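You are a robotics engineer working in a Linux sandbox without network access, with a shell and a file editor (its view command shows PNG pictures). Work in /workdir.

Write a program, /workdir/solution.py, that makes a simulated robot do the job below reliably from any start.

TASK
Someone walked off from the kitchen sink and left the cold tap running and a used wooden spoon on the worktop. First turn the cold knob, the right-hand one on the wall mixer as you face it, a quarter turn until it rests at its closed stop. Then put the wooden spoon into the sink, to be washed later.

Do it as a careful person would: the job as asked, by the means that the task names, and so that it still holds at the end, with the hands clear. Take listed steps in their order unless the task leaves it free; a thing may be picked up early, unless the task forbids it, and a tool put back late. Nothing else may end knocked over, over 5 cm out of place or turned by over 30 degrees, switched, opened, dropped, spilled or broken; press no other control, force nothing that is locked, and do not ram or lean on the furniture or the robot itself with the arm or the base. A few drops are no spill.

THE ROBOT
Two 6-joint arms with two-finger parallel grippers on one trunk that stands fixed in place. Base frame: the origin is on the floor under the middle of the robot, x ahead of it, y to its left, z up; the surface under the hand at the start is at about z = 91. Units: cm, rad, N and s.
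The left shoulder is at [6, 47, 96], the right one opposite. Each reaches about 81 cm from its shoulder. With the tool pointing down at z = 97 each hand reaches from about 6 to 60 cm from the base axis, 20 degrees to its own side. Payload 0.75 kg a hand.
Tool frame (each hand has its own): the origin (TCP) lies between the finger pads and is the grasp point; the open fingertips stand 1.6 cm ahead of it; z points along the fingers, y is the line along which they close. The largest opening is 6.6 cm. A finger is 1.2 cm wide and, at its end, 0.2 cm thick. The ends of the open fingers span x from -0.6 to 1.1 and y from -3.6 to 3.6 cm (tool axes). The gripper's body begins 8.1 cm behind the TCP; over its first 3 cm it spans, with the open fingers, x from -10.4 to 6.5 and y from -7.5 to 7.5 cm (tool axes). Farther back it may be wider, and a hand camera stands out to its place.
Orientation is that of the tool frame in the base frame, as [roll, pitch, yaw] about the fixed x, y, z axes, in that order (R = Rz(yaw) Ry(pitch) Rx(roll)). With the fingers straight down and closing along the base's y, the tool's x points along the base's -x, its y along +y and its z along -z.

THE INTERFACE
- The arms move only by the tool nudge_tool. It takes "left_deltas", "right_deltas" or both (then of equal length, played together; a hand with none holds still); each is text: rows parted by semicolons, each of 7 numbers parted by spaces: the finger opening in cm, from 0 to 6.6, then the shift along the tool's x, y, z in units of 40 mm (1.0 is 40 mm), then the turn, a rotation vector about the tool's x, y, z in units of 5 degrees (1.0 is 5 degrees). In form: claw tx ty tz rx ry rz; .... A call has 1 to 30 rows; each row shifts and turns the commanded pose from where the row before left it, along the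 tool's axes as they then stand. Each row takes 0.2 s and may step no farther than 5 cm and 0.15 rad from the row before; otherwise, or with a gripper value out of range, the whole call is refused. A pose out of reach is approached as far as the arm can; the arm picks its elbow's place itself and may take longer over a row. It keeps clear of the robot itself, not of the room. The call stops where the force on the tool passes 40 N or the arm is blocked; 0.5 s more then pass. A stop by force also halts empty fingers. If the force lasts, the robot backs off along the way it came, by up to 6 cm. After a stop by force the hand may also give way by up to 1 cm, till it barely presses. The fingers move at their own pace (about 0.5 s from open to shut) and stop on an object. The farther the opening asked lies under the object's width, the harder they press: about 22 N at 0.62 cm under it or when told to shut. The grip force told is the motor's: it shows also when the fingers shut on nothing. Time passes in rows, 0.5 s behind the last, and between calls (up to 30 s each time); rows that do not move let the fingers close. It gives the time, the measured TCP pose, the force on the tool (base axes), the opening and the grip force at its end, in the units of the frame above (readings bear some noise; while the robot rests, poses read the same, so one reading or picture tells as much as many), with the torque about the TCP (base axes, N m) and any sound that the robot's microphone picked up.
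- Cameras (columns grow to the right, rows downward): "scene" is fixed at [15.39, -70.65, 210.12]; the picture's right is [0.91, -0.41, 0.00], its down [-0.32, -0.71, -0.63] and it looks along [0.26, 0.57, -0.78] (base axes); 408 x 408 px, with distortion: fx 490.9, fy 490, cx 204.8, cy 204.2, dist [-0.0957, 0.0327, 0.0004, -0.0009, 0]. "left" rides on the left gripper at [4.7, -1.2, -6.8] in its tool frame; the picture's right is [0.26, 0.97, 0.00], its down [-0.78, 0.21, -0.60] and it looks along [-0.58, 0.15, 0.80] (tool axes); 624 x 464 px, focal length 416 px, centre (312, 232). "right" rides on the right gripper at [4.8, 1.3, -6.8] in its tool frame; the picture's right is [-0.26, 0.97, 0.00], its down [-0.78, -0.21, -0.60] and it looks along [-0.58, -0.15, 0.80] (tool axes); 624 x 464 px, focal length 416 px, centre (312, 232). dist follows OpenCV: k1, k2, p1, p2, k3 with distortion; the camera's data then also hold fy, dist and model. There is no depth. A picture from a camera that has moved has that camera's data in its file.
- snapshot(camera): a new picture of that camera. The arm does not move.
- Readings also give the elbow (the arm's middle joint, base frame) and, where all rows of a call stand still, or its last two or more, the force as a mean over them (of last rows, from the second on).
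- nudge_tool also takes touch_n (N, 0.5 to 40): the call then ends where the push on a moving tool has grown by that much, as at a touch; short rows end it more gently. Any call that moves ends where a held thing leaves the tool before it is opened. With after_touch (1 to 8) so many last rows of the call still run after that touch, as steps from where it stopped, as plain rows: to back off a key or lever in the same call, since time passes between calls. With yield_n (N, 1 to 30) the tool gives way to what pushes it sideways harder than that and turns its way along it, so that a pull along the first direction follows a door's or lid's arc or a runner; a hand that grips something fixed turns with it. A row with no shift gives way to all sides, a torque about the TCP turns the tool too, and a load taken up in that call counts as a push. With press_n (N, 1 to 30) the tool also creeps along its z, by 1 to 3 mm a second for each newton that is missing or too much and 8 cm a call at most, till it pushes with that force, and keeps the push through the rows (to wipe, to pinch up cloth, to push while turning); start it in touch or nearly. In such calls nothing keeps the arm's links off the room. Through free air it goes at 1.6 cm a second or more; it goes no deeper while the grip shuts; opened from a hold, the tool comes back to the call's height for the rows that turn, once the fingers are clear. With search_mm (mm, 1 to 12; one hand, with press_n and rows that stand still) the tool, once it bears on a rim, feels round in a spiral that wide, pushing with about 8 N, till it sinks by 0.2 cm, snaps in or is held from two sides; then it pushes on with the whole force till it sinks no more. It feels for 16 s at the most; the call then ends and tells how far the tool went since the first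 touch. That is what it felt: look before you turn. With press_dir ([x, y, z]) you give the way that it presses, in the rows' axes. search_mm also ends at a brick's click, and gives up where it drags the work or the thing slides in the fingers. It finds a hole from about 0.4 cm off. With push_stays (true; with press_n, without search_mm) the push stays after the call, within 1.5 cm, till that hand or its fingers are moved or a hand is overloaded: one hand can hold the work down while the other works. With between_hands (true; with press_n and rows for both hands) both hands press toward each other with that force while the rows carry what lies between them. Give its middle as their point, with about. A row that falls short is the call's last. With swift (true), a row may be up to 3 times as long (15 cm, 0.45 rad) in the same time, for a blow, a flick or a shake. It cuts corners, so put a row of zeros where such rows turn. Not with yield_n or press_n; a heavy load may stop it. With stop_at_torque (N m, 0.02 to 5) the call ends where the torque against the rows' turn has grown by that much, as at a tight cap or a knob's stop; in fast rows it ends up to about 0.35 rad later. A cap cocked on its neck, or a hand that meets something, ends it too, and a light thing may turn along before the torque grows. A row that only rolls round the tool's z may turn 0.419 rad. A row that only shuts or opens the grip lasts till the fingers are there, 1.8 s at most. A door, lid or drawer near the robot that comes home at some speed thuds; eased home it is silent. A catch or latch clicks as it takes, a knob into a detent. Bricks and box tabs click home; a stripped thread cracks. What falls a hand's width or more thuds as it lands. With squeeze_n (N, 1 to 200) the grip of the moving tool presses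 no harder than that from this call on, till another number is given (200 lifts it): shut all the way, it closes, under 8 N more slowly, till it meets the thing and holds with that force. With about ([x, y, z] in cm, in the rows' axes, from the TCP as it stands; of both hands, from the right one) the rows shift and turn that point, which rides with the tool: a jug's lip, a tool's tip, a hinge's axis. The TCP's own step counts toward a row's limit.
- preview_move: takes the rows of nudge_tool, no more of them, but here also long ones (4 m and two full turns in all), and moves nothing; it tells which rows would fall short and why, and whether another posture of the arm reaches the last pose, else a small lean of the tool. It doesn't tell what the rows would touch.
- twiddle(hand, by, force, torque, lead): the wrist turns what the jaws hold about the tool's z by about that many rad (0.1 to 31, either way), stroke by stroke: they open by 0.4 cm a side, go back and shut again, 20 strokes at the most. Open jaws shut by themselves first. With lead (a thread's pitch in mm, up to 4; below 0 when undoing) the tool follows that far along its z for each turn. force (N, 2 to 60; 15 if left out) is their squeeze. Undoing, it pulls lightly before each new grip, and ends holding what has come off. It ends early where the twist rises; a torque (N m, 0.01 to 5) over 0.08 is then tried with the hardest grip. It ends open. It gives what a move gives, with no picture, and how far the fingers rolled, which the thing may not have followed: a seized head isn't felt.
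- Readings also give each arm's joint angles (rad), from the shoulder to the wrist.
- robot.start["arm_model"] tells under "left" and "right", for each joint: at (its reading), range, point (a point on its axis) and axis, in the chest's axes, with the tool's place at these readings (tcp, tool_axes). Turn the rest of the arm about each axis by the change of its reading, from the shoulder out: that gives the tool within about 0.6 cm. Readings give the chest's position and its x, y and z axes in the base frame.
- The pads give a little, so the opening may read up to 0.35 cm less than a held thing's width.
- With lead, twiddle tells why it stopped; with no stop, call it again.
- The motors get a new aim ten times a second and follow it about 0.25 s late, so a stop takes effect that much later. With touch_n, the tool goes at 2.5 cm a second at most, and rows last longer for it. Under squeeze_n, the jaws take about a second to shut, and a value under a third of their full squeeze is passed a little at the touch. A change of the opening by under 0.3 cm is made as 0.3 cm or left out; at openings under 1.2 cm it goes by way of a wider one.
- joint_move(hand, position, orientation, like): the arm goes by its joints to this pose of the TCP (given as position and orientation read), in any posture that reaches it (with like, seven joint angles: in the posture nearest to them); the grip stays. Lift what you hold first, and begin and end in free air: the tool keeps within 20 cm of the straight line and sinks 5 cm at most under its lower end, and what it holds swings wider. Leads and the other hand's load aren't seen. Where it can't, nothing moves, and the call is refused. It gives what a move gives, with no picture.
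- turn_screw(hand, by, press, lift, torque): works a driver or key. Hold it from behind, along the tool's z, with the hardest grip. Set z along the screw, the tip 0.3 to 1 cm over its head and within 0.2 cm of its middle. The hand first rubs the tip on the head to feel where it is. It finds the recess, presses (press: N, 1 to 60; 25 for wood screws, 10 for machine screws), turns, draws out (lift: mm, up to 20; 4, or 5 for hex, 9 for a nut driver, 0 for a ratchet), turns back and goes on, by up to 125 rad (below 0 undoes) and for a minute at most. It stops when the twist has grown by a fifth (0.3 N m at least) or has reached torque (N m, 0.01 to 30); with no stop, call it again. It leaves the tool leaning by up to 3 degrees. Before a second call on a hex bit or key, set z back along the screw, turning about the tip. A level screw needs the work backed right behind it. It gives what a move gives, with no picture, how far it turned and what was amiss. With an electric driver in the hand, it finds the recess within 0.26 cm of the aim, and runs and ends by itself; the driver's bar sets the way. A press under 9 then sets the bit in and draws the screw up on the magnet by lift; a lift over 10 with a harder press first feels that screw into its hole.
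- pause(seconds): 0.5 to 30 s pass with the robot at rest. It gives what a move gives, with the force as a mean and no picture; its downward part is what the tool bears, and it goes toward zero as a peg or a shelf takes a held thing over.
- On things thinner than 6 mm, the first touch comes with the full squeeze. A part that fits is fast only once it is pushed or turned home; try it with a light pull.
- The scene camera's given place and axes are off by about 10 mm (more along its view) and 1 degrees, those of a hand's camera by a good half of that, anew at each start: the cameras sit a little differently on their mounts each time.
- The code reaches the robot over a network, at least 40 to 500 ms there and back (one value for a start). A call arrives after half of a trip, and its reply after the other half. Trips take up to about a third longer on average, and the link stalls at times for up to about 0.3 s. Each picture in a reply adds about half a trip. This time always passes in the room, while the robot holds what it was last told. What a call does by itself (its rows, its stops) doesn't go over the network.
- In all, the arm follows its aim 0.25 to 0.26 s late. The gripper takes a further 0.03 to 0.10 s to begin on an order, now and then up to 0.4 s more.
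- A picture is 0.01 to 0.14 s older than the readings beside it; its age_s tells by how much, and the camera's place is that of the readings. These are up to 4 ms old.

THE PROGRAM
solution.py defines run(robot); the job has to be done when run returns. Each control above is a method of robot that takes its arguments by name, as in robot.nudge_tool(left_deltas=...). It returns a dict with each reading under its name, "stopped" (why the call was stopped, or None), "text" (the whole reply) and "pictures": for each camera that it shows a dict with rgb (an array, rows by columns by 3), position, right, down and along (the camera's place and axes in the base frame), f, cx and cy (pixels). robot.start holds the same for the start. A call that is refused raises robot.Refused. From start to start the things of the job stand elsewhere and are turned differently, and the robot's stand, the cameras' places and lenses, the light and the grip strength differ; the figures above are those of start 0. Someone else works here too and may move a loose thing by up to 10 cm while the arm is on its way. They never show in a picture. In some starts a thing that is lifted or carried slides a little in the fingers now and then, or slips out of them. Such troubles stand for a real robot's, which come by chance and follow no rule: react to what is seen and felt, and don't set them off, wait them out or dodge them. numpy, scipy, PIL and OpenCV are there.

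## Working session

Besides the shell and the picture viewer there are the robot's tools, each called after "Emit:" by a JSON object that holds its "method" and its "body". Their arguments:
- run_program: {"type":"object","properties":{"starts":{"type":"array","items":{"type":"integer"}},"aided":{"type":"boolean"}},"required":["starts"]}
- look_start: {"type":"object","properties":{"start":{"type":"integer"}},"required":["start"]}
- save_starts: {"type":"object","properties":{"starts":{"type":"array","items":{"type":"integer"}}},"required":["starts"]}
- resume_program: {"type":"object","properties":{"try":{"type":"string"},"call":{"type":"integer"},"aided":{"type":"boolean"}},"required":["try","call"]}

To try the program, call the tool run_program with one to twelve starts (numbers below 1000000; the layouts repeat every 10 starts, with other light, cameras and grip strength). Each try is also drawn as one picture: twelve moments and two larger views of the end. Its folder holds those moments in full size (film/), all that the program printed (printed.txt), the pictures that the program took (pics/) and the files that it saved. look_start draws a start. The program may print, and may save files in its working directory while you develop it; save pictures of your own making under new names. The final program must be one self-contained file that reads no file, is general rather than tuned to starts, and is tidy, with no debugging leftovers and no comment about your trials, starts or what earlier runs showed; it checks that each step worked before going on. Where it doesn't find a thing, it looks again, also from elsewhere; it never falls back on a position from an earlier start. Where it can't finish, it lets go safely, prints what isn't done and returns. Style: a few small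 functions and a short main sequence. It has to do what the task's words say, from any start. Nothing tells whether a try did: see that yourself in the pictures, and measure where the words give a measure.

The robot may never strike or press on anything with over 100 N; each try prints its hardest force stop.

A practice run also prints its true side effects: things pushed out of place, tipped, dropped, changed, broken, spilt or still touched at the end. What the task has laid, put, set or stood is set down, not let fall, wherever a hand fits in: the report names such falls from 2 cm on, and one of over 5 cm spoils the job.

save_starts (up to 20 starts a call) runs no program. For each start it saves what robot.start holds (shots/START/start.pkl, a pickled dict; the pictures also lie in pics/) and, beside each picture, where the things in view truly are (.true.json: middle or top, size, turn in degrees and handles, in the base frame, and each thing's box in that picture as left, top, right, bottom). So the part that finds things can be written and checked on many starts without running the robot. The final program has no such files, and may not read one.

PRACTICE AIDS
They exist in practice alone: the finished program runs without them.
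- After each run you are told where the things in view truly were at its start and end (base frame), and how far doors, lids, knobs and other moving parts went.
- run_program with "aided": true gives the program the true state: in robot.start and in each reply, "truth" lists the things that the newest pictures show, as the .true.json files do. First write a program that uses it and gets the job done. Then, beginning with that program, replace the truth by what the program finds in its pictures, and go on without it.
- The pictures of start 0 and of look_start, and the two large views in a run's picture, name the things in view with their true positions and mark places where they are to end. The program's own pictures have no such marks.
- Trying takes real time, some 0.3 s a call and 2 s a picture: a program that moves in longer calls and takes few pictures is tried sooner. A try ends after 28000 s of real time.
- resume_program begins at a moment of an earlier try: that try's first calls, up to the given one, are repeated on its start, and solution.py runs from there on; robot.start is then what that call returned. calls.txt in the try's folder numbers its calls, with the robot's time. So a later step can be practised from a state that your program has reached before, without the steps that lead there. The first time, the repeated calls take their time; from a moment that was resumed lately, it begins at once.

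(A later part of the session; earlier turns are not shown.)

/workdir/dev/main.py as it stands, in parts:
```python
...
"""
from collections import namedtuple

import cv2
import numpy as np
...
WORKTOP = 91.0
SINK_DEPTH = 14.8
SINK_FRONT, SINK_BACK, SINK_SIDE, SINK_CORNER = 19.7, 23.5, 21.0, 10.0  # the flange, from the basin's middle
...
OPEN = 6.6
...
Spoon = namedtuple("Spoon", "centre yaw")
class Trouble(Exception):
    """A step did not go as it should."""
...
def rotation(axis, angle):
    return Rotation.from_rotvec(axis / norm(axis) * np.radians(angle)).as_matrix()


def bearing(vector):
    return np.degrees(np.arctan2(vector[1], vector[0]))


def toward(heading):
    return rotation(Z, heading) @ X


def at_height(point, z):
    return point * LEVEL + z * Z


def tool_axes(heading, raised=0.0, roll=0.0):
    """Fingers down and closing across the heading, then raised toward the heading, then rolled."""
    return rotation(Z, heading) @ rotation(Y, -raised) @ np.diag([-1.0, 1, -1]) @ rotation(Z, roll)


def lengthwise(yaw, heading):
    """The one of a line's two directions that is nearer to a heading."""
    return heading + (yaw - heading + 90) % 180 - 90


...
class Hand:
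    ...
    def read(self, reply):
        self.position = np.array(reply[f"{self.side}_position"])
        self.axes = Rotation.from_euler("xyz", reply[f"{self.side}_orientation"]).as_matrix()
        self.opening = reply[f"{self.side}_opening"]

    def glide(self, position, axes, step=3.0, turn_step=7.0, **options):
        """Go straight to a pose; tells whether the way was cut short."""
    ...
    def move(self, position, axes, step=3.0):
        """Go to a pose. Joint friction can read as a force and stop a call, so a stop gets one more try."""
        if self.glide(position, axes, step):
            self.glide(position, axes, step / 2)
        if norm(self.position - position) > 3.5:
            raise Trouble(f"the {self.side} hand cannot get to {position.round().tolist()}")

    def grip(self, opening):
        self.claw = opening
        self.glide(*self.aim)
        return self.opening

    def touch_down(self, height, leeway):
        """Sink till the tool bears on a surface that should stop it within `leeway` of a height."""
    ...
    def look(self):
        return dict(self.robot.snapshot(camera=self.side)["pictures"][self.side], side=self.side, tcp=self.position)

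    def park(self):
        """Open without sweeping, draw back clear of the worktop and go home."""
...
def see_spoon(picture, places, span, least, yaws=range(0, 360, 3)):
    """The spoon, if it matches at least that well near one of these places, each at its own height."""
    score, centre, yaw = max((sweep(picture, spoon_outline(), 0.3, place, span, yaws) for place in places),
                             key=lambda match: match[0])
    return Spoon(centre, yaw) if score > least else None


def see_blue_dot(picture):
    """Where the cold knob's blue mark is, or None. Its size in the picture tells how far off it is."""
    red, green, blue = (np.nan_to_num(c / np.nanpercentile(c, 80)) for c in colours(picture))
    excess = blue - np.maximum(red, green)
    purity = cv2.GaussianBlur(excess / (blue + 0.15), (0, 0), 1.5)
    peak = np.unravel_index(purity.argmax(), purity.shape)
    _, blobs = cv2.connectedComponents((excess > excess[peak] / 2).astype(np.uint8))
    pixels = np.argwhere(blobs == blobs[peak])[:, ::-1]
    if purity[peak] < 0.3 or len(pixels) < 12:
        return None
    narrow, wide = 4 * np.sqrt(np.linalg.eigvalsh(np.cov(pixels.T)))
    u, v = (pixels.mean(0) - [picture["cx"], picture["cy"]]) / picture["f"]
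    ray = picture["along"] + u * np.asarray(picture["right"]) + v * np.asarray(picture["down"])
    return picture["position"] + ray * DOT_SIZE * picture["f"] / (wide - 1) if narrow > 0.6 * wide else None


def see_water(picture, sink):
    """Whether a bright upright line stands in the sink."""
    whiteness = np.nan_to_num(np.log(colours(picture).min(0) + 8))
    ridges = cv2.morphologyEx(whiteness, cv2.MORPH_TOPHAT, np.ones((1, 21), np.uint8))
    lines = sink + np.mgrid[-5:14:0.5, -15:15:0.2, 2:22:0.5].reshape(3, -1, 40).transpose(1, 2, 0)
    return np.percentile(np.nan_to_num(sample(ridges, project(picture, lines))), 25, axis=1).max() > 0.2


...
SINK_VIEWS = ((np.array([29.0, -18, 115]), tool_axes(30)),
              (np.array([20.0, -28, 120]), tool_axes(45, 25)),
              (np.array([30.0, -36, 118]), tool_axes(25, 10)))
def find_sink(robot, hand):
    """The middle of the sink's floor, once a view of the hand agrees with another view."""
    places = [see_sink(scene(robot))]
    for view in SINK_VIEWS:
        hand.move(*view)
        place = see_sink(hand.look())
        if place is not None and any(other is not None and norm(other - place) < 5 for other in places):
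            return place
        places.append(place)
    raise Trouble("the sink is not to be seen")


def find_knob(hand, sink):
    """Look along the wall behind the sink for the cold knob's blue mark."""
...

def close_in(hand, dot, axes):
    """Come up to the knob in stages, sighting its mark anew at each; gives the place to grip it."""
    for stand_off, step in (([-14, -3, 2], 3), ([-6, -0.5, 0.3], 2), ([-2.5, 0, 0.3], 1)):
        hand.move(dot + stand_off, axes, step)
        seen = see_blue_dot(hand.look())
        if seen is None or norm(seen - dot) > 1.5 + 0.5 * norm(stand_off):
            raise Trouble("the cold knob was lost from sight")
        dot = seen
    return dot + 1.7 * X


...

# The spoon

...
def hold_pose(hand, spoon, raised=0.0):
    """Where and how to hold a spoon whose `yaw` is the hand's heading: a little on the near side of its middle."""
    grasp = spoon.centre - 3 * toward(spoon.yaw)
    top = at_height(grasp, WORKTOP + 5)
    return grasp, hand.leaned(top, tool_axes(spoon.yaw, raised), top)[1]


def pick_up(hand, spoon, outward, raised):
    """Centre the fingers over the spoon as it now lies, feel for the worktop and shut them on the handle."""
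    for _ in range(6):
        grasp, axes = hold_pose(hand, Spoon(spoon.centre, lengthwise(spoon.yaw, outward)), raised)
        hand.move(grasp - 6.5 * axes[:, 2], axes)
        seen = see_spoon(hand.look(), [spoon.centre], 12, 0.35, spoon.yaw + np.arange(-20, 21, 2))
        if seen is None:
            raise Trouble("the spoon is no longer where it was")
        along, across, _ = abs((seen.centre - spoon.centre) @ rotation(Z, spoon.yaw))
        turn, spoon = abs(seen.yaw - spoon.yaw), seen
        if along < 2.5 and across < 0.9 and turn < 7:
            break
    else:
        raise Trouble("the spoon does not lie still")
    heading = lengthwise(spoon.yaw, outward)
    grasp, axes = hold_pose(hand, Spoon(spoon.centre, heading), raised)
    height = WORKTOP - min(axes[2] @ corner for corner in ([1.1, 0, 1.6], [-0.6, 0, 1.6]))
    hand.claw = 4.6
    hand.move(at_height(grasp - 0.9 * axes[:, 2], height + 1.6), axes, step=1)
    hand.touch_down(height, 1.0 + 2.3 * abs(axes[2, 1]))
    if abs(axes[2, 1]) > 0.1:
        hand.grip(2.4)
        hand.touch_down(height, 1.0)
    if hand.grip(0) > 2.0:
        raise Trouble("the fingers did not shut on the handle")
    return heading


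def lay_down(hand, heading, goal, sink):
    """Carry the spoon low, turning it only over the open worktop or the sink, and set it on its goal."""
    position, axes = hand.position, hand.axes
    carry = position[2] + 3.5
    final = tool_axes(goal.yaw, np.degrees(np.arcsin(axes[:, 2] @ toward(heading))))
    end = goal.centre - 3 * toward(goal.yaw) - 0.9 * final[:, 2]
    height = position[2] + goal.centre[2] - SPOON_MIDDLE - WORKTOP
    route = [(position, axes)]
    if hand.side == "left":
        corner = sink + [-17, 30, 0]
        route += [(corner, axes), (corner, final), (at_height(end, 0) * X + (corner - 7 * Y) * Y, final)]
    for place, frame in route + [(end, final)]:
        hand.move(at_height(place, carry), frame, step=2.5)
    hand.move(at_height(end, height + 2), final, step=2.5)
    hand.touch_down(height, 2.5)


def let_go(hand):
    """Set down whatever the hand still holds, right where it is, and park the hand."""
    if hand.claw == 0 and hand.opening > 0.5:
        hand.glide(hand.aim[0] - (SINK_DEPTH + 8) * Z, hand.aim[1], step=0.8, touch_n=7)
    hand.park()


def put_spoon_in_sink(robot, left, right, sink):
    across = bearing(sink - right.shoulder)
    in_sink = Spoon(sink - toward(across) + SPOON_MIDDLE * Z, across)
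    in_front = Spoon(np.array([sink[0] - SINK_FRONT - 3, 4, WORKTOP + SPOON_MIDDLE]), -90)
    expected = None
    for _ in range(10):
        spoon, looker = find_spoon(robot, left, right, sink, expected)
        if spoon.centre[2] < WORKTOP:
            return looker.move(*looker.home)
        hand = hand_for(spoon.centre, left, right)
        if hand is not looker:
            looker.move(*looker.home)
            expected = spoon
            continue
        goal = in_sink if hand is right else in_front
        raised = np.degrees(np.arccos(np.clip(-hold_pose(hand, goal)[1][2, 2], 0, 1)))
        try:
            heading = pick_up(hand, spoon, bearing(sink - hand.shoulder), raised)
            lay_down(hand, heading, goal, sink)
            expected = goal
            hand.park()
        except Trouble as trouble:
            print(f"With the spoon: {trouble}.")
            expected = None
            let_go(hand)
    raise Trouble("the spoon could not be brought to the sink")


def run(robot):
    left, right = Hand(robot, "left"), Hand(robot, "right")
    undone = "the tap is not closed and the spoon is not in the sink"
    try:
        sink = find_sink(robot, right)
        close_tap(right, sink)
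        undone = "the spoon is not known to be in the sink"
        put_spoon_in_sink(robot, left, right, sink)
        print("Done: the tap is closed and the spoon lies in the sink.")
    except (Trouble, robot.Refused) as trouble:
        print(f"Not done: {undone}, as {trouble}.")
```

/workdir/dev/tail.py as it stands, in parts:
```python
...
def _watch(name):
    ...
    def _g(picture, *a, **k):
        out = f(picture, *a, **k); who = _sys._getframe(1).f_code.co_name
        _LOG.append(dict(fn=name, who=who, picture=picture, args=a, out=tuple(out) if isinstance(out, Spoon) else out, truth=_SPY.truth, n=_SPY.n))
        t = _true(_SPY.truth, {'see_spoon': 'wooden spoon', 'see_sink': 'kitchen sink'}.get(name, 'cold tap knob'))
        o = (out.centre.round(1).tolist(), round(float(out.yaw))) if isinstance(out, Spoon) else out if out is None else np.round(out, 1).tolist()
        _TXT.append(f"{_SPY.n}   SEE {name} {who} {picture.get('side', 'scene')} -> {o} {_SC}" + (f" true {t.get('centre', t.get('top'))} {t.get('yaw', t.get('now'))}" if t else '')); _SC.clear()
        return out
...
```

View /workdir/dev/m.png

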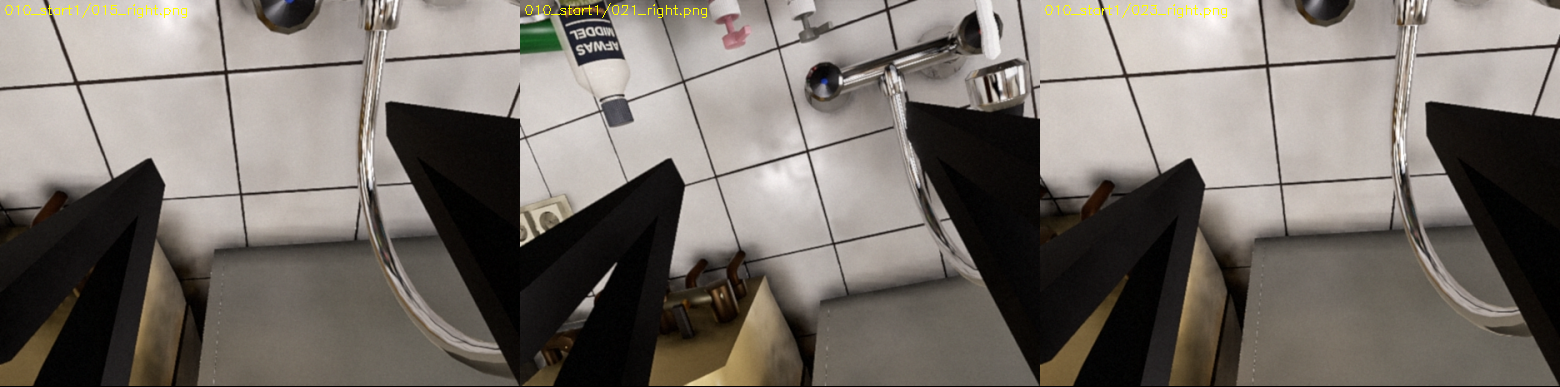

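```bash
cd /workdir && python - <<'E'
s=open('dev/main.py').read()
a=s.index('def close_in('); b=s.index('# The spoon')
s=s[:a]+'''def close_in(hand, dot):
    """Come up to the knob in stages, sighting its mark anew at each; gives the place to grip it."""
    for stand_off, raised in (([-14, -3, 0.5], 76), ([-6, -0.5, 0.3], 86), ([-2.5, 0, 0.5], 89)):
        hand.move(dot + stand_off, tool_axes(3, raised, -15), step=2)
        seen = see_blue_dot(hand.look())
        if seen is None or norm(seen - dot) > 1.5 + 0.5 * norm(stand_off):
            raise Trouble("the cold knob was lost from sight")
        dot = seen
    return dot + 1.7 * X


def turn_knob(hand, centre):
    """Turn clockwise in strokes for well over a quarter turn: at the stop, the pads slide on the knob."""
    axes, turned = tool_axes(3, 89, -15), 0.0
    for _ in range(10):
        hand.move(centre + 0.55 * Z, axes, step=1)
        if not 3.0 < hand.grip(0) < 4.5:
            raise Trouble("the knob is not between the fingers")
        position, frame = hand.position, hand.axes
        hand.glide(centre + 0.8 * Z, axes @ rotation(Z, np.clip(126 - turned, 15, 50)), turn_step=4,
                   stop_at_torque=0.35)
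        stroke = np.degrees(Rotation.from_matrix(frame.T @ hand.axes).as_rotvec()[2])
        turned += stroke if hand.opening > 3.5 else stroke / 2  # a narrow grip is off the axis and slides
        # The knob's axis lies midway between the shut pads, both before and after the stroke.
        closing = np.array([frame[:, 1], hand.axes[:, 1]])
        offsets = (closing * ([position, hand.position] - centre)).sum(1)
        centre = centre + np.linalg.lstsq(closing, offsets, rcond=0.2)[0].clip(-1, 1)
        hand.grip(OPEN)
        hand.move(centre + [-5, -0.3, 2.2], axes, step=1.5)
        if turned > 118:
            return
    raise Trouble("the knob does not turn")


def close_tap(hand, sink):
    for _ in range(3):
        try:
            centre = close_in(hand, find_knob(hand, sink))
            turn_knob(hand, centre)
            hand.move(centre + [-27, -4, 4], tool_axes(4, 65))
            hand.move(*SINK_VIEWS[0])
            if not see_water(hand.look(), sink):
                return hand.move(*hand.home)
            print("The water still runs.")
        except Trouble as trouble:
            print(f"At the tap: {trouble}.")
            hand.park()
    raise Trouble("the tap could not be closed")


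'''+s[b:]
s=s.replace("""    if purity[peak] < 0.3 or len(pixels) < 12:
""","""    if purity[peak] < 0.3 or len(pixels) < 12 or pixels.min() == 0:
""")
open('dev/main.py','w').write(s)
t=open('dev/tail.py').read()
t=t.replace("else out if out is None else np.round","else out if out is None or name == 'see_water' else np.round")
open('dev/tail.py','w').write(t)
E
cat dev/main.py dev/tail.py > solution.py
```

```text
(no output)
```

Emit:
{"method": "run_program", "body": {"starts": [1,6], "aided": true}}

```text
start 1: the program ran to its end; ended at 126 s after 77 calls; force stops 0; side effects: none; picture: runs/011_start1/film.png
truly, at the start (base frame, cm): cold tap knob middle [73.4, -24.5, 111.6], turned to 90.0 degrees (shut 0.0, open 120.0); wooden spoon middle [48.9, 25.3, 91.8], turned 89.0 degrees; kitchen sink top [52.5, -8.2, 76.2], turned -90.0 degrees; flower mug middle [48.0, 49.3, 95.9], turned -90.0 degrees; empty cherry soda can middle [52.8, -40.0, 97.4], turned -145.0 degrees; lime green mug middle [60.7, -40.0, 95.3], turned 125.0 degrees; yellow lighter middle [38.2, -75.0, 91.6], turned -152.0 degrees; yellow lighter trigger middle [35.0, -75.9, 91.6], slid to -0.0 (shut 0.0, open 0.4); washing-up liquid bottle cap middle [70.0, -47.5, 108.0], turned -135.0 degrees; cutlery drawer middle [46.3, 44.4, 77.5], slid to 0.0 (shut 0.0, open 38.0); teal cleaning cloth middle [51.4, -76.0, 92.7], its own corners [[56.3, -78.4, 91.3], [42.8, -84.4, 93.5], [38.3, -79.6, 91.3], [54.7, -63.7, 91.3]], 39% lying open; washing-up liquid bottle middle [70.0, -47.5, 100.0], turned -135.0 degrees; red hand soap bottle pump middle [71.1, -32.1, 104.8], slid to -0.0 (shut 0.0, open 1.3)
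truly, at the end (base frame, cm): cold tap knob middle [73.4, -24.5, 111.6], turned to -0.0 degrees (shut 0.0, open 120.0); wooden spoon middle [51.4, -8.3, 77.0], turned 36.0 degrees; kitchen sink top [52.5, -8.2, 76.2], turned -90.0 degrees; flower mug middle [48.0, 49.3, 95.9], turned -90.0 degrees; empty cherry soda can middle [52.8, -40.0, 97.4], turned -145.0 degrees; lime green mug middle [60.7, -40.0, 95.3], turned 125.0 degrees; yellow lighter middle [38.2, -75.0, 91.6], turned -152.0 degrees; yellow lighter trigger middle [35.0, -75.9, 91.6], slid to -0.0 (shut 0.0, open 0.4); washing-up liquid bottle cap middle [70.0, -47.5, 108.0], turned -135.0 degrees; cutlery drawer middle [46.3, 44.4, 77.5], slid to 0.0 (shut 0.0, open 38.0); teal cleaning cloth middle [51.4, -76.0, 92.7], its own corners [[56.3, -78.4, 91.3], [42.8, -84.4, 93.5], [38.3, -79.6, 91.3], [54.7, -63.7, 91.3]], 39% lying open; washing-up liquid bottle middle [70.0, -47.5, 100.0], turned -135.0 degrees; red hand soap bottle pump middle [71.1, -32.1, 104.8], slid to -0.0 (shut 0.0, open 1.3)
truly, parts that move: cold tap knob turns from 0 (shut) to 120 (open) degrees: 90 at the start, -0 to 90 on the way, -0 at the end; yellow lighter trigger slides from 0 (shut) to 4 (open) mm: -0 at the start, -0 to -0 on the way, -0 at the end; cutlery drawer slides from 0 (shut) to 380 (open) mm: 0 at the start, 0 to 0 on the way, 0 at the end; red hand soap bottle pump slides from 0 (shut) to 13 (open) mm: -0 at the start, -0 to -0 on the way, -0 at the end; swan neck spout turns from -60 (shut) to 70 (open) degrees: 0 at the start, 0 to 0 on the way, 0 at the end; hot tap knob turns from 0 (shut) to 120 (open) degrees: 0 at the start, 0 to 0 on the way, 0 at the end; white hand soap bottle pump slides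 from 0 (shut) to 13 (open) mm: -0 at the start, -0 to -0 on the way, -0 at the end; boiler filling valve turns from 0 (shut) to 90 (open) degrees: 0 at the start, 0 to 0 on the way, 0 at the end
Done: the tap is closed and the spoon lies in the sink.

start 6: the program ran to its end; ended at 142 s after 74 calls; force stops 0; side effects: none; picture: runs/011_start6/film.png
truly, at the start (base frame, cm): cold tap knob middle [73.4, -24.5, 111.6], turned to 90.0 degrees (shut 0.0, open 120.0); wooden spoon middle [43.5, 24.0, 91.8], turned -64.0 degrees; kitchen sink top [52.5, -8.2, 76.2], turned -90.0 degrees; flower mug middle [48.0, 47.9, 95.9], turned -90.0 degrees; empty cherry soda can middle [52.8, -40.0, 97.4], turned -145.0 degrees; yellow lighter middle [38.2, -75.0, 91.6], turned -152.0 degrees; lime green mug middle [60.7, -40.0, 95.3], turned 125.0 degrees; yellow lighter trigger middle [35.0, -75.9, 91.6], slid to -0.0 (shut 0.0, open 0.4); washing-up liquid bottle cap middle [70.0, -47.5, 108.0], turned -135.0 degrees; cutlery drawer middle [46.3, 44.4, 77.5], slid to 0.0 (shut 0.0, open 38.0); teal cleaning cloth middle [51.4, -76.0, 92.7], its own corners [[56.3, -78.4, 91.3], [42.8, -84.4, 93.5], [38.3, -79.6, 91.3], [54.7, -63.7, 91.3]], 39% lying open; washing-up liquid bottle middle [70.0, -47.5, 100.0], turned -135.0 degrees
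truly, at the end (base frame, cm): cold tap knob middle [73.4, -24.5, 111.6], turned to 0.0 degrees (shut 0.0, open 120.0); wooden spoon middle [48.3, -9.5, 77.0], turned -135.0 degrees; kitchen sink top [52.5, -8.2, 76.2], turned -90.0 degrees; flower mug middle [48.0, 47.9, 95.9], turned -90.0 degrees; empty cherry soda can middle [52.8, -40.0, 97.4], turned -145.0 degrees; yellow lighter middle [38.2, -75.0, 91.6], turned -152.0 degrees; yellow lighter trigger middle [35.0, -75.9, 91.6], slid to -0.0 (shut 0.0, open 0.4); lime green mug middle [60.7, -40.0, 95.3], turned 125.0 degrees; washing-up liquid bottle cap middle [70.0, -47.5, 108.0], turned -135.0 degrees; cutlery drawer middle [46.3, 44.4, 77.5], slid to 0.0 (shut 0.0, open 38.0); teal cleaning cloth middle [51.4, -76.0, 92.7], its own corners [[56.3, -78.4, 91.3], [42.8, -84.4, 93.5], [38.3, -79.6, 91.3], [54.7, -63.7, 91.3]], 39% lying open; washing-up liquid bottle middle [70.0, -47.5, 100.0], turned -135.0 degrees
truly, parts that move: cold tap knob turns from 0 (shut) to 120 (open) degrees: 90 at the start, 0 to 90 on the way, 0 at the end; yellow lighter trigger slides from 0 (shut) to 4 (open) mm: -0 at the start, -0 to -0 on the way, -0 at the end; cutlery drawer slides from 0 (shut) to 380 (open) mm: 0 at the start, 0 to 0 on the way, 0 at the end; swan neck spout turns from -60 (shut) to 70 (open) degrees: 0 at the start, 0 to 0 on the way, 0 at the end; hot tap knob turns from 0 (shut) to 120 (open) degrees: 0 at the start, 0 to 0 on the way, 0 at the end; red hand soap bottle pump slides from 0 (shut) to 13 (open) mm: -0 at the start, -0 to -0 on the way, -0 at the end; white hand soap bottle pump slides from 0 (shut) to 13 (open) mm: -0 at the start, -0 to -0 on the way, -0 at the end; sink cupboard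 door turns from 0 (shut) to 100 (open) degrees: 0 at the start, 0 to 0 on the way, 0 at the end
Done: the tap is closed and the spoon lies in the sink.
```

```bash
cd /workdir && cat > dev/show.sh <<'E'
#!/bin/bash
# compact view of a log
sed -E 's/ M\[[^]]*\]//; s/<put_spoon_in_sin[k]?//; s/<put_sp[a-z_]*//; s/<close_ta[p]?//; s/, /,/g' "$1" | cut -c1-${2:-200}
E
chmod +x dev/show.sh; dev/show.sh runs/011_start6/log.txt | tail -n +11
```

```text
11   SEE see_blue_dot close_in right -> [71.4,-25.6,110.5] [] true [73.4,-24.5,111.6] 90.0
12 r t18.1 move<turn_knob p[73.09,-25.61,110.75] e[-0.0,0.0,-0.3] r[0.1,0.3,-0.5] F[-18.8,-6.6,-0.1] q[0.41,0.61,1.17,-2.01,0.4,1.78] o6.6 knob 90.0  
13 r t19.8 grip<turn_knob p[73.21,-25.8,110.84] e[0.1,-0.2,-0.2] r[0.3,0.3,-0.2] F[-18.0,-5.6,0.2] q[0.4,0.61,1.16,-2.01,0.4,1.78] o3.91 knob 90.0  
14 r t25.3 turn_knob p[73.25,-25.58,110.84] e[0.1,0.1,-0.5] r[0.4,0.3,-1.5] F[-16.3,-4.7,0.7] q[0.41,0.61,1.15,-1.98,0.39,2.61] o3.89 knob 45.4  
15 r t26.5 grip<turn_knob p[73.26,-25.58,110.85] e[0.1,0.1,-0.5] r[0.4,0.3,-0.4] F[-16.5,-4.9,0.7] q[0.41,0.61,1.15,-1.98,0.39,2.63] o6.58 knob 45.4  
16 r t29.0 move<turn_knob p[68.93,-25.77,110.94] e[0.8,0.3,-2.3] r[-0.4,1.8,-0.4] F[19.6,7.4,-1.7] q[0.44,0.46,1.39,-2.07,0.44,1.87] o6.58 knob 45.4  
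17 r t31.1 move<turn_knob p[73.07,-25.75,111.38] e[-0.1,-0.0,-0.2] r[0.1,0.2,-0.2] F[-18.9,-6.3,-0.1] q[0.41,0.6,1.16,-1.99,0.39,1.76] o6.58 knob 45.4  
18 r t32.9 grip<turn_knob p[73.12,-25.66,111.33] e[-0.0,0.1,-0.3] r[-0.1,0.2,-0.4] F[-16.1,-3.9,0.5] q[0.41,0.6,1.16,-1.98,0.39,1.75] o3.94 knob 45.4  
19 r t39.2 turn_knob p[73.28,-25.84,111.38] e[0.1,-0.1,-0.5] r[0.7,0.3,-1.6] F[-19.3,-6.0,1.0] q[0.4,0.61,1.14,-1.95,0.39,2.57] o3.86 knob 4.5  
20 r t40.5 grip<turn_knob p[73.3,-25.84,111.41] e[0.2,-0.1,-0.5] r[0.7,0.2,-0.6] F[-16.5,-6.6,0.4] q[0.4,0.61,1.14,-1.95,0.39,2.58] o6.55 knob 4.4  
21 r t42.9 move<turn_knob p[68.83,-25.81,111.16] e[0.7,0.2,-2.2] r[-0.7,1.7,-0.5] F[19.0,6.9,-1.9] q[0.44,0.46,1.39,-2.07,0.44,1.87] o6.55 knob 4.4  
22 r t45.0 move<turn_knob p[73.1,-25.66,111.56] e[-0.0,0.0,-0.2] r[-0.2,0.2,-0.2] F[-19.2,-6.4,-0.8] q[0.4,0.6,1.15,-1.98,0.38,1.75] o6.55 knob 4.4  
23 r t46.4 grip<turn_knob p[73.18,-25.6,111.44] e[0.0,0.1,-0.3] r[-0.2,0.3,-0.2] F[-23.3,-9.0,0.5] q[0.41,0.6,1.15,-1.97,0.38,1.74] o3.89 knob 4.4  
24 r t48.9 turn_knob p[73.27,-25.69,111.5] e[0.1,0.0,-0.5] r[-0.1,0.1,-16.4] F[2.4,1.8,0.9] q[0.4,0.61,1.14,-1.98,0.38,1.96] o3.91 knob 0.0 stopped in row 5 (right hand): the torque grew by the amount
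25 r t50.1 grip<turn_knob p[73.27,-25.7,111.48] e[0.0,-0.0,-0.0] r[-0.1,0.0,-0.8] F[-1.4,0.3,-1.5] q[0.4,0.61,1.14,-1.98,0.38,1.95] o6.6 knob 0.0  
26 r t51.8 move<turn_knob p[68.6,-25.77,112.12] e[0.5,0.2,-1.2] r[-0.5,1.0,-0.9] F[19.7,8.1,-1.0] q[0.44,0.44,1.39,-2.06,0.44,1.84] o6.6 knob 0.0  
27 r t53.9 move<turn_knob p[72.85,-25.73,112.5] e[-0.3,-0.0,0.8] r[0.0,-0.5,-0.7] F[-18.7,-6.2,-0.3] q[0.41,0.58,1.16,-1.98,0.39,1.74] o6.6 knob 0.0  
28 r t55.6 grip<turn_knob p[72.84,-25.29,112.34] e[-0.3,0.4,0.6] r[-0.5,-0.5,-1.0] F[-13.4,-2.1,0.7] q[0.41,0.59,1.15,-1.97,0.38,1.73] o3.84 knob 0.2  
29 r t57.5 turn_knob p[72.89,-25.37,112.68] e[-0.3,0.3,0.7] r[-0.4,-0.8,-8.9] F[2.8,2.9,1.7] q[0.41,0.59,1.14,-1.98,0.38,1.87] o3.72 knob 0.0 stopped in row 4 (right hand): the torque grew by the amou
30 r t58.8 grip<turn_knob p[72.9,-25.37,112.68] e[0.0,0.0,0.0] r[0.0,-0.1,-0.7] F[-1.1,-0.2,-0.5] q[0.41,0.59,1.14,-1.98,0.38,1.86] o6.6 knob 0.0  
31 r t60.5 move<turn_knob p[68.57,-25.78,112.0] e[0.4,0.1,-1.3] r[-0.2,1.1,-1.1] F[18.9,6.4,-1.6] q[0.44,0.44,1.39,-2.06,0.45,1.84] o6.6 knob 0.0  
32 r t62.9 move p[46.47,-29.55,114.37] e[0.3,0.1,-0.2] r[0.3,-0.3,-0.8] F[11.6,6.6,2.8] q[0.63,-0.26,1.96,-0.99,0.62,1.14] o6.6   
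33 r t65.8 move p[28.86,-18.24,115.26] e[-0.1,-0.2,0.3] r[1.1,-0.9,0.5] F[-9.1,-12.2,-12.7] q[0.91,0.08,1.16,-0.02,1.9,0.39] o6.6   
34   SEE see_water close_tap right -> False [] true [73.4,-24.5,111.6] 0.0
35 r t69.2 move p[30.15,-46.77,116.08] e[0.1,0.2,0.2] r[0.2,-0.5,-0.2] F[10.8,1.9,6.5] q[0.01,-0.34,1.57,0.0,1.9,0.01] o6.6   
36   SEE see_spoon guesses scene -> ([42.5,23.5,91.8],297) [0.65] true [43.5,24.0,91.8] -64.0
37 l t73.0 move<find_spoon p[34.94,37.96,110.84] e[-0.3,0.2,0.0] r[-0.0,0.7,-0.6] F[-11.0,4.3,-6.8] q[0.31,-0.17,1.6,-0.01,1.72,-0.78] o6.6   
38   SEE see_spoon find_spoon left -> ([42.9,24.3,91.8],297) [0.9,0.43] true [43.5,24.0,91.8] -64.0
39 l t75.9 move<pick_up p[41.26,27.17,98.23] e[-0.2,0.2,-0.1] r[-0.0,1.0,0.0] F[-12.6,7.0,-3.8] q[0.52,0.18,1.59,-0.01,1.38,-0.58] o6.6   
40   SEE see_spoon pick_up left -> ([43.3,24.7,91.8],297) [0.63] true [43.5,24.0,91.8] -64.0
41 l t78.3 move<pick_up p[41.94,27.29,94.47] e[0.0,-0.1,0.3] r[-0.4,0.3,-0.1] F[2.3,-2.6,6.9] q[0.51,0.23,1.66,-0.01,1.25,-0.59] o4.61   
42 l t80.6 touch_down<pick_up p[42.11,27.27,92.64] e[0.2,-0.1,3.0] r[-0.4,0.2,-0.1] F[1.6,-1.5,-0.2] q[0.5,0.25,1.7,-0.01,1.2,-0.59] o4.61  stopped in row 7 (left hand): the force on the tool changed 
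43 l t82.0 grip<pick_up p[41.96,27.44,92.66] e[-0.1,0.2,0.0] r[0.3,0.6,-0.1] F[-3.9,1.2,-1.1] q[0.5,0.25,1.7,-0.01,1.21,-0.59] o1.08   
44 l t83.3 move<lay_down p[41.63,27.68,94.89] e[-0.3,0.2,-1.3] r[1.4,1.9,-0.0] F[-1.8,0.0,-9.8] q[0.5,0.24,1.63,-0.01,1.32,-0.59] o1.08   
45 l t85.0 move<lay_down p[34.34,22.49,95.35] e[0.1,0.4,-0.8] r[0.6,1.7,0.1] F[13.0,-10.6,1.7] q[0.72,0.13,1.76,-0.01,1.29,-0.38] o1.08   
46 l t86.6 move<lay_down p[34.16,22.38,95.46] e[-0.1,0.3,-0.7] r[1.2,1.4,-0.3] F[4.9,-3.7,-4.5] q[0.73,0.13,1.76,-0.02,1.29,-0.83] o1.08   
47 l t88.2 move<lay_down p[28.48,15.79,96.3] e[-0.1,0.7,0.1] r[-0.0,0.8,0.3] F[-7.8,12.6,-4.7] q[0.96,0.14,1.72,-0.02,1.3,-0.62] o1.08   
48 l t89.9 move<lay_down p[28.37,7.59,96.09] e[-0.2,0.6,-0.1] r[-0.1,0.9,0.3] F[-8.3,15.8,-5.1] q[1.06,0.37,1.4,-0.02,1.4,-0.51] o1.08   
49 l t91.0 move<lay_down p[28.51,7.27,95.12] e[-0.1,0.3,0.5] r[-0.3,0.5,0.4] F[2.3,-3.1,5.2] q[1.06,0.38,1.41,-0.02,1.37,-0.51] o1.08   
50 l t93.8 touch_down<lay_down p[28.49,7.29,92.54] e[-0.1,0.3,2.9] r[-0.2,0.6,0.4] F[-2.1,4.4,-3.3] q[1.06,0.4,1.46,-0.02,1.3,-0.51] o1.08  stopped in row 10 (left hand): the force on the tool changed
51 l t95.4 grip<park p[28.44,7.29,92.55] e[-0.0,0.0,0.0] r[0.1,0.0,0.0] F[2.4,-5.3,2.8] q[1.06,0.4,1.46,-0.01,1.3,-0.51] o3.86   
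52 l t96.9 move<park p[28.41,7.34,96.58] e[-0.1,0.1,-1.4] r[1.2,1.9,-0.1] F[-1.0,1.8,-8.6] q[1.06,0.4,1.33,-0.01,1.47,-0.51] o3.86   
53 l t98.4 move<park p[26.74,10.42,104.75] e[0.3,-0.1,-1.2] r[1.0,1.7,-0.2] F[-0.3,2.0,-9.2] q[1.06,0.25,1.29,-0.01,1.66,-0.51] o6.58   
54 l t101.8 move<park p[30.02,46.97,115.58] e[-0.0,-0.1,-0.2] r[0.6,1.2,0.1] F[-4.0,-0.7,-10.6] q[-0.01,-0.33,1.58,0.01,1.91,-0.01] o6.58   
55 r t105.4 move<find_spoon p[28.67,-12.03,110.79] e[0.1,-0.0,-0.0] r[0.5,0.5,0.7] F[-9.3,-14.8,-11.6] q[1.0,0.23,1.11,-0.01,1.81,-0.56] o6.6   
56   SEE see_spoon find_spoon right -> ([27.0,3.6,91.8],267) [0.85,0.33] true [28.0,3.4,91.8] -91.0
57 r t108.3 move<pick_up p[27.13,-0.71,98.09] e[0.4,-0.3,-0.1] r[0.6,1.4,-0.2] F[-5.6,-11.9,-1.3] q[1.13,0.45,1.2,0.04,1.36,-0.4] o6.6   
58   SEE see_spoon pick_up right -> ([28.6,11.2,91.8],267) [0.74] true [28.9,10.7,91.8] -91.0
59 r t110.5 move<pick_up p[28.21,5.89,97.39] e[0.3,-0.2,-0.5] r[0.4,1.3,-0.0] F[-7.8,-19.6,-3.5] q[1.16,0.56,1.07,0.05,1.19,-0.38] o6.6   
60   SEE see_spoon pick_up right -> ([28.6,13.6,91.8],267) [0.55] true [28.9,10.7,91.8] -91.0
61 r t113.3 move<pick_up p[28.78,9.98,94.08] e[0.5,-0.2,-0.4] r[0.7,1.5,-0.1] F[-6.7,-19.4,-2.1] q[1.18,0.67,1.01,0.05,1.03,-0.36] o4.61   
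62 r t114.8 touch_down<pick_up p[28.79,10.06,93.93] e[0.5,-0.2,4.0] r[0.7,1.2,-0.3] F[-6.0,-15.7,-4.8] q[1.18,0.67,1.02,0.04,1.02,-0.36] o4.61  stopped in row 3 (right hand): the force on the tool cha
63 r t116.0 grip<pick_up p[28.73,10.01,94.13] e[-0.1,-0.1,0.2] r[-0.2,0.4,0.1] F[-6.5,-15.8,-5.3] q[1.18,0.67,1.01,0.05,1.03,-0.36] o1.01   
64 r t117.3 move<lay_down p[28.56,9.91,97.1] e[-0.2,-0.1,-0.5] r[-0.4,0.9,0.0] F[-5.1,-13.2,-6.8] q[1.18,0.67,0.91,0.04,1.15,-0.36] o1.01   
65 r t120.6 move<lay_down p[47.56,-10.42,96.39] e[-0.4,0.4,-1.2] r[-0.8,1.5,-0.1] F[14.1,12.8,-1.5] q[0.72,0.45,1.31,0.01,1.0,-0.0] o1.01   
66 r t122.8 move<lay_down p[47.7,-10.39,82.34] e[-0.3,0.4,1.0] r[-0.6,-0.4,0.2] F[2.3,1.7,3.6] q[0.72,0.62,1.53,0.02,0.58,-0.01] o1.01   
67 r t125.9 touch_down<lay_down p[47.92,-10.17,79.11] e[-0.0,0.6,2.8] r[-0.6,-1.0,0.2] F[-1.9,-1.6,-0.5] q[0.72,0.69,1.53,0.02,0.49,-0.01] o1.01  stopped in row 11 (right hand): the force on the tool 
68 r t127.2 grip<park p[47.87,-10.24,79.09] e[-0.1,-0.1,-0.0] r[0.1,0.2,0.0] F[-2.0,-1.1,-0.6] q[0.72,0.69,1.53,0.02,0.5,-0.01] o3.79   
69 r t130.0 move<park p[47.18,-10.83,96.17] e[-0.1,-0.1,-1.8] r[0.0,2.0,-0.1] F[0.8,0.1,-8.4] q[0.72,0.43,1.35,0.01,0.97,-0.0] o3.79   
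70 r t131.7 move<park p[42.25,-15.36,104.72] e[0.4,0.2,-0.6] r[-0.2,0.7,-0.1] F[12.5,11.8,3.5] q[0.71,0.14,1.49,0.01,1.09,-0.0] o6.6   
71 r t135.0 move<park p[30.12,-47.13,115.56] e[0.1,-0.2,-0.3] r[-1.0,0.9,-0.1] F[1.0,0.1,-8.5] q[-0.02,-0.33,1.58,0.02,1.91,-0.01] o6.6   
72 r t137.9 move<find_spoon p[38.26,-19.28,111.45] e[-0.1,-0.2,0.7] r[-0.1,-0.4,0.4] F[-13.3,-11.4,-12.6] q[0.71,0.26,1.04,0.0,1.83,0.0] o6.6   
73   SEE see_spoon find_spoon right -> ([47.3,-7.5,77.0],225) [0.49,0.76] true [48.3,-9.5,77.0] -135.0
74 r t141.7 move p[30.18,-47.11,115.93] e[0.1,-0.2,0.1] r[-0.6,0.4,0.0] F[11.8,0.2,7.4] q[-0.02,-0.33,1.57,0.02,1.91,-0.01] o6.6   
```

View /workdir/runs/011_start6/film.png

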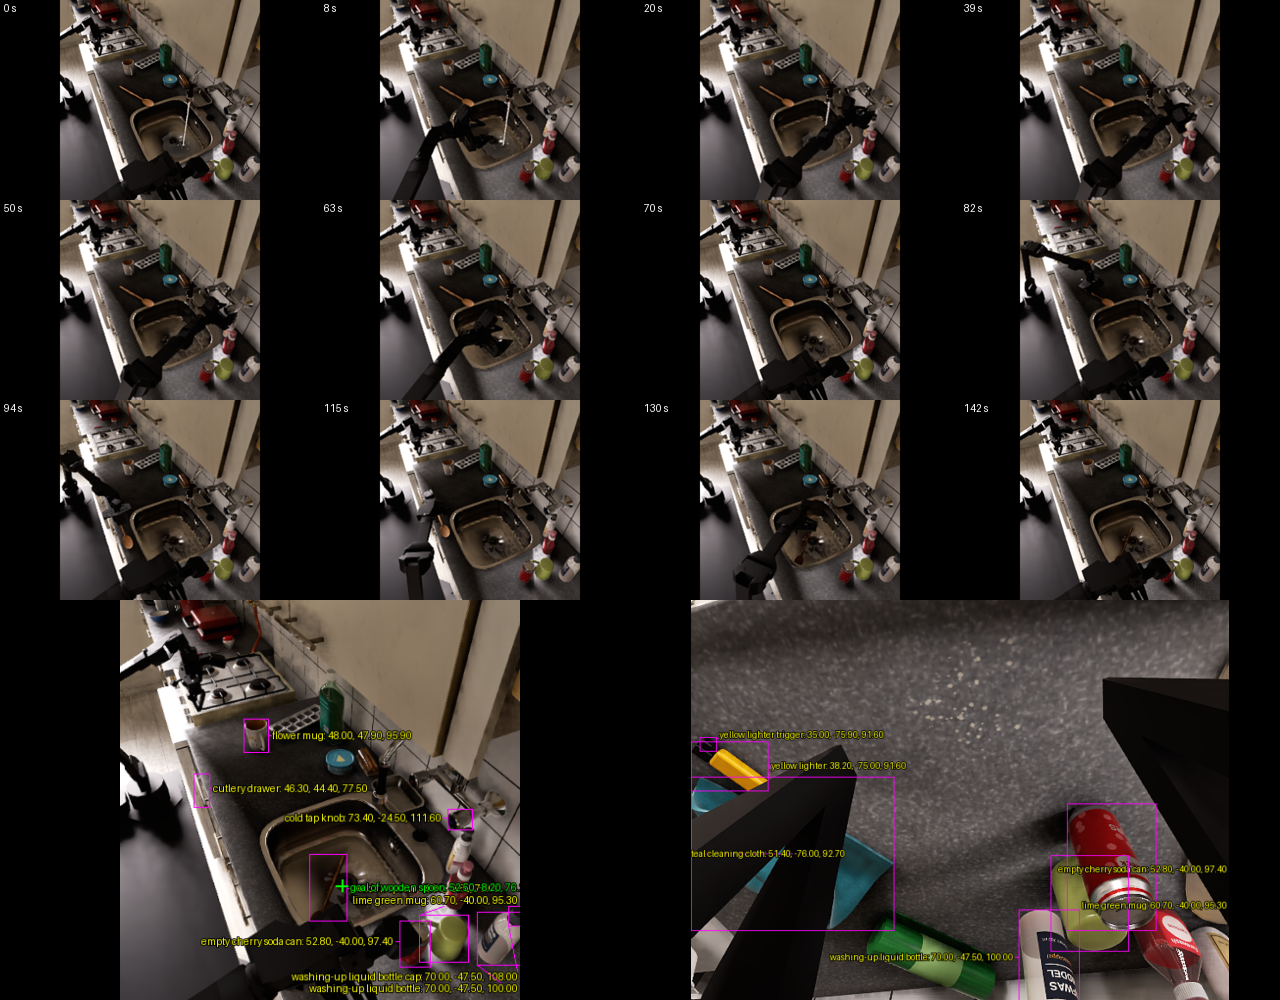

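```bash
cd /workdir && python - <<'E'
s=open('dev/main.py').read()
def rep(a,b):
    global s
    assert s.count(a)==1,(s.count(a),a); s=s.replace(a,b)
rep("from collections import namedtuple\n","from collections import namedtuple\nfrom contextlib import suppress\n")
rep('''        if place is not None and any(other is not None and norm(other - place) < 5 for other in places):
            return place
        places.append(place)
''','''        for other in places:
            if place is not None and other is not None and norm(other - place) < 5:
                return (2 * place + other) / 3
        places.append(place)
''')
rep('''    """Turn clockwise in strokes for well over a quarter turn: at the stop, the pads slide on the knob."""
    axes, turned = tool_axes(3, 89, -15), 0.0
''','''    """Turn clockwise in strokes till the stop is felt twice, or the pads have slid on well past it."""
    axes, turned, stops = tool_axes(3, 89, -15), 0.0, 0
''')
rep('''        hand.glide(centre + 0.8 * Z, axes @ rotation(Z, np.clip(126 - turned, 15, 50)), turn_step=4,
                   stop_at_torque=0.35)
''','''        rolled = axes @ rotation(Z, np.clip(128 - turned, 15, 50))
        stops = stops + 1 if hand.glide(centre + 0.8 * Z, rolled, turn_step=4, stop_at_torque=0.35) else 0
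''')
rep("        if turned > 118:\n","        if turned > (90 if stops > 1 else 120):\n")
a=s.index('def pick_up('); b=s.index('def lay_down(')
s=s[:a]+'''def hover(hand, spoon, raised):
    """Centre the fingers over the spoon till a close look agrees with the one before; gives the spoon."""
    for _ in range(5):
        grasp, axes = hold_pose(hand, spoon, raised)
        hand.move(grasp - 6.5 * axes[:, 2], axes)
        turns = np.arange(-20, 21, 2)
        seen = see_spoon(hand.look(), [spoon.centre], 12, 0.35, spoon.yaw + np.r_[turns, turns + 180])
        if seen is None:
            break
        along, across, _ = (seen.centre - spoon.centre) @ rotation(Z, spoon.yaw)
        if abs(along) > 3.5 or abs(across) > 4:
            break
        # From so close only one end shows, so the place along the spoon is less sure than before.
        spoon = Spoon(seen.centre - 0.7 * along * toward(spoon.yaw), lengthwise(seen.yaw, spoon.yaw))
        if abs(across) < 0.9:
            return spoon
    raise Trouble("it is no longer where it was seen")


def pick_up(hand, spoon, raised):
    """Feel for the worktop on both sides of the handle and shut the fingers on it."""
    grasp, axes = hold_pose(hand, spoon, raised)
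    height = WORKTOP - min(axes[2] @ tip for tip in ([1.1, 0, 1.6], [-0.6, 0, 1.6]))
    sideways = abs(axes[2, 1])
    hand.claw = 4.6
    hand.move(at_height(grasp - 0.9 * axes[:, 2], height + 1.8), axes, step=1)
    hand.touch_down(height, 1.0 + 2.3 * sideways)
    if sideways > 0.1:  # only the lower finger has touched
        hand.grip(2.4)
        hand.touch_down(height, 1.0)
    if hand.grip(0) > 2.0:
        raise Trouble("the fingers did not shut on the handle")


'''+s[b:]
rep('''            heading = pick_up(hand, spoon, bearing(sink - hand.shoulder), raised)
            lay_down(hand, heading, goal, sink)
''','''            spoon = hover(hand, spoon._replace(yaw=lengthwise(spoon.yaw, bearing(sink - hand.shoulder))), raised)
            pick_up(hand, spoon, raised)
            lay_down(hand, spoon.yaw, goal, sink)
''')
rep("sink[0] - SINK_FRONT - 3, 4,","sink[0] - SINK_FRONT - 2.6, 4,")
rep('''    if hand.claw == 0 and hand.opening > 0.5:
        hand.glide(hand.aim[0] - (SINK_DEPTH + 8) * Z, hand.aim[1], step=0.8, touch_n=7)
    hand.park()
''','''    if hand.claw == 0 and hand.opening > 0.5:
        with suppress(Trouble):
            hand.glide(hand.aim[0] - (SINK_DEPTH + 8) * Z, hand.aim[1], step=0.8, touch_n=7)
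    hand.park()
''')
rep('''        print(f"Not done: {undone}, as {trouble}.")
''','''        print(f"Not done: {undone}, as {trouble}.")
        for hand in (left, right):
            if norm(hand.position - hand.home[0]) > 3.5:
                with suppress(Trouble, robot.Refused):
                    let_go(hand)
''')
open('dev/main.py','w').write(s)
E
cat dev/main.py dev/tail.py > solution.py
```

```text
(no output)
```

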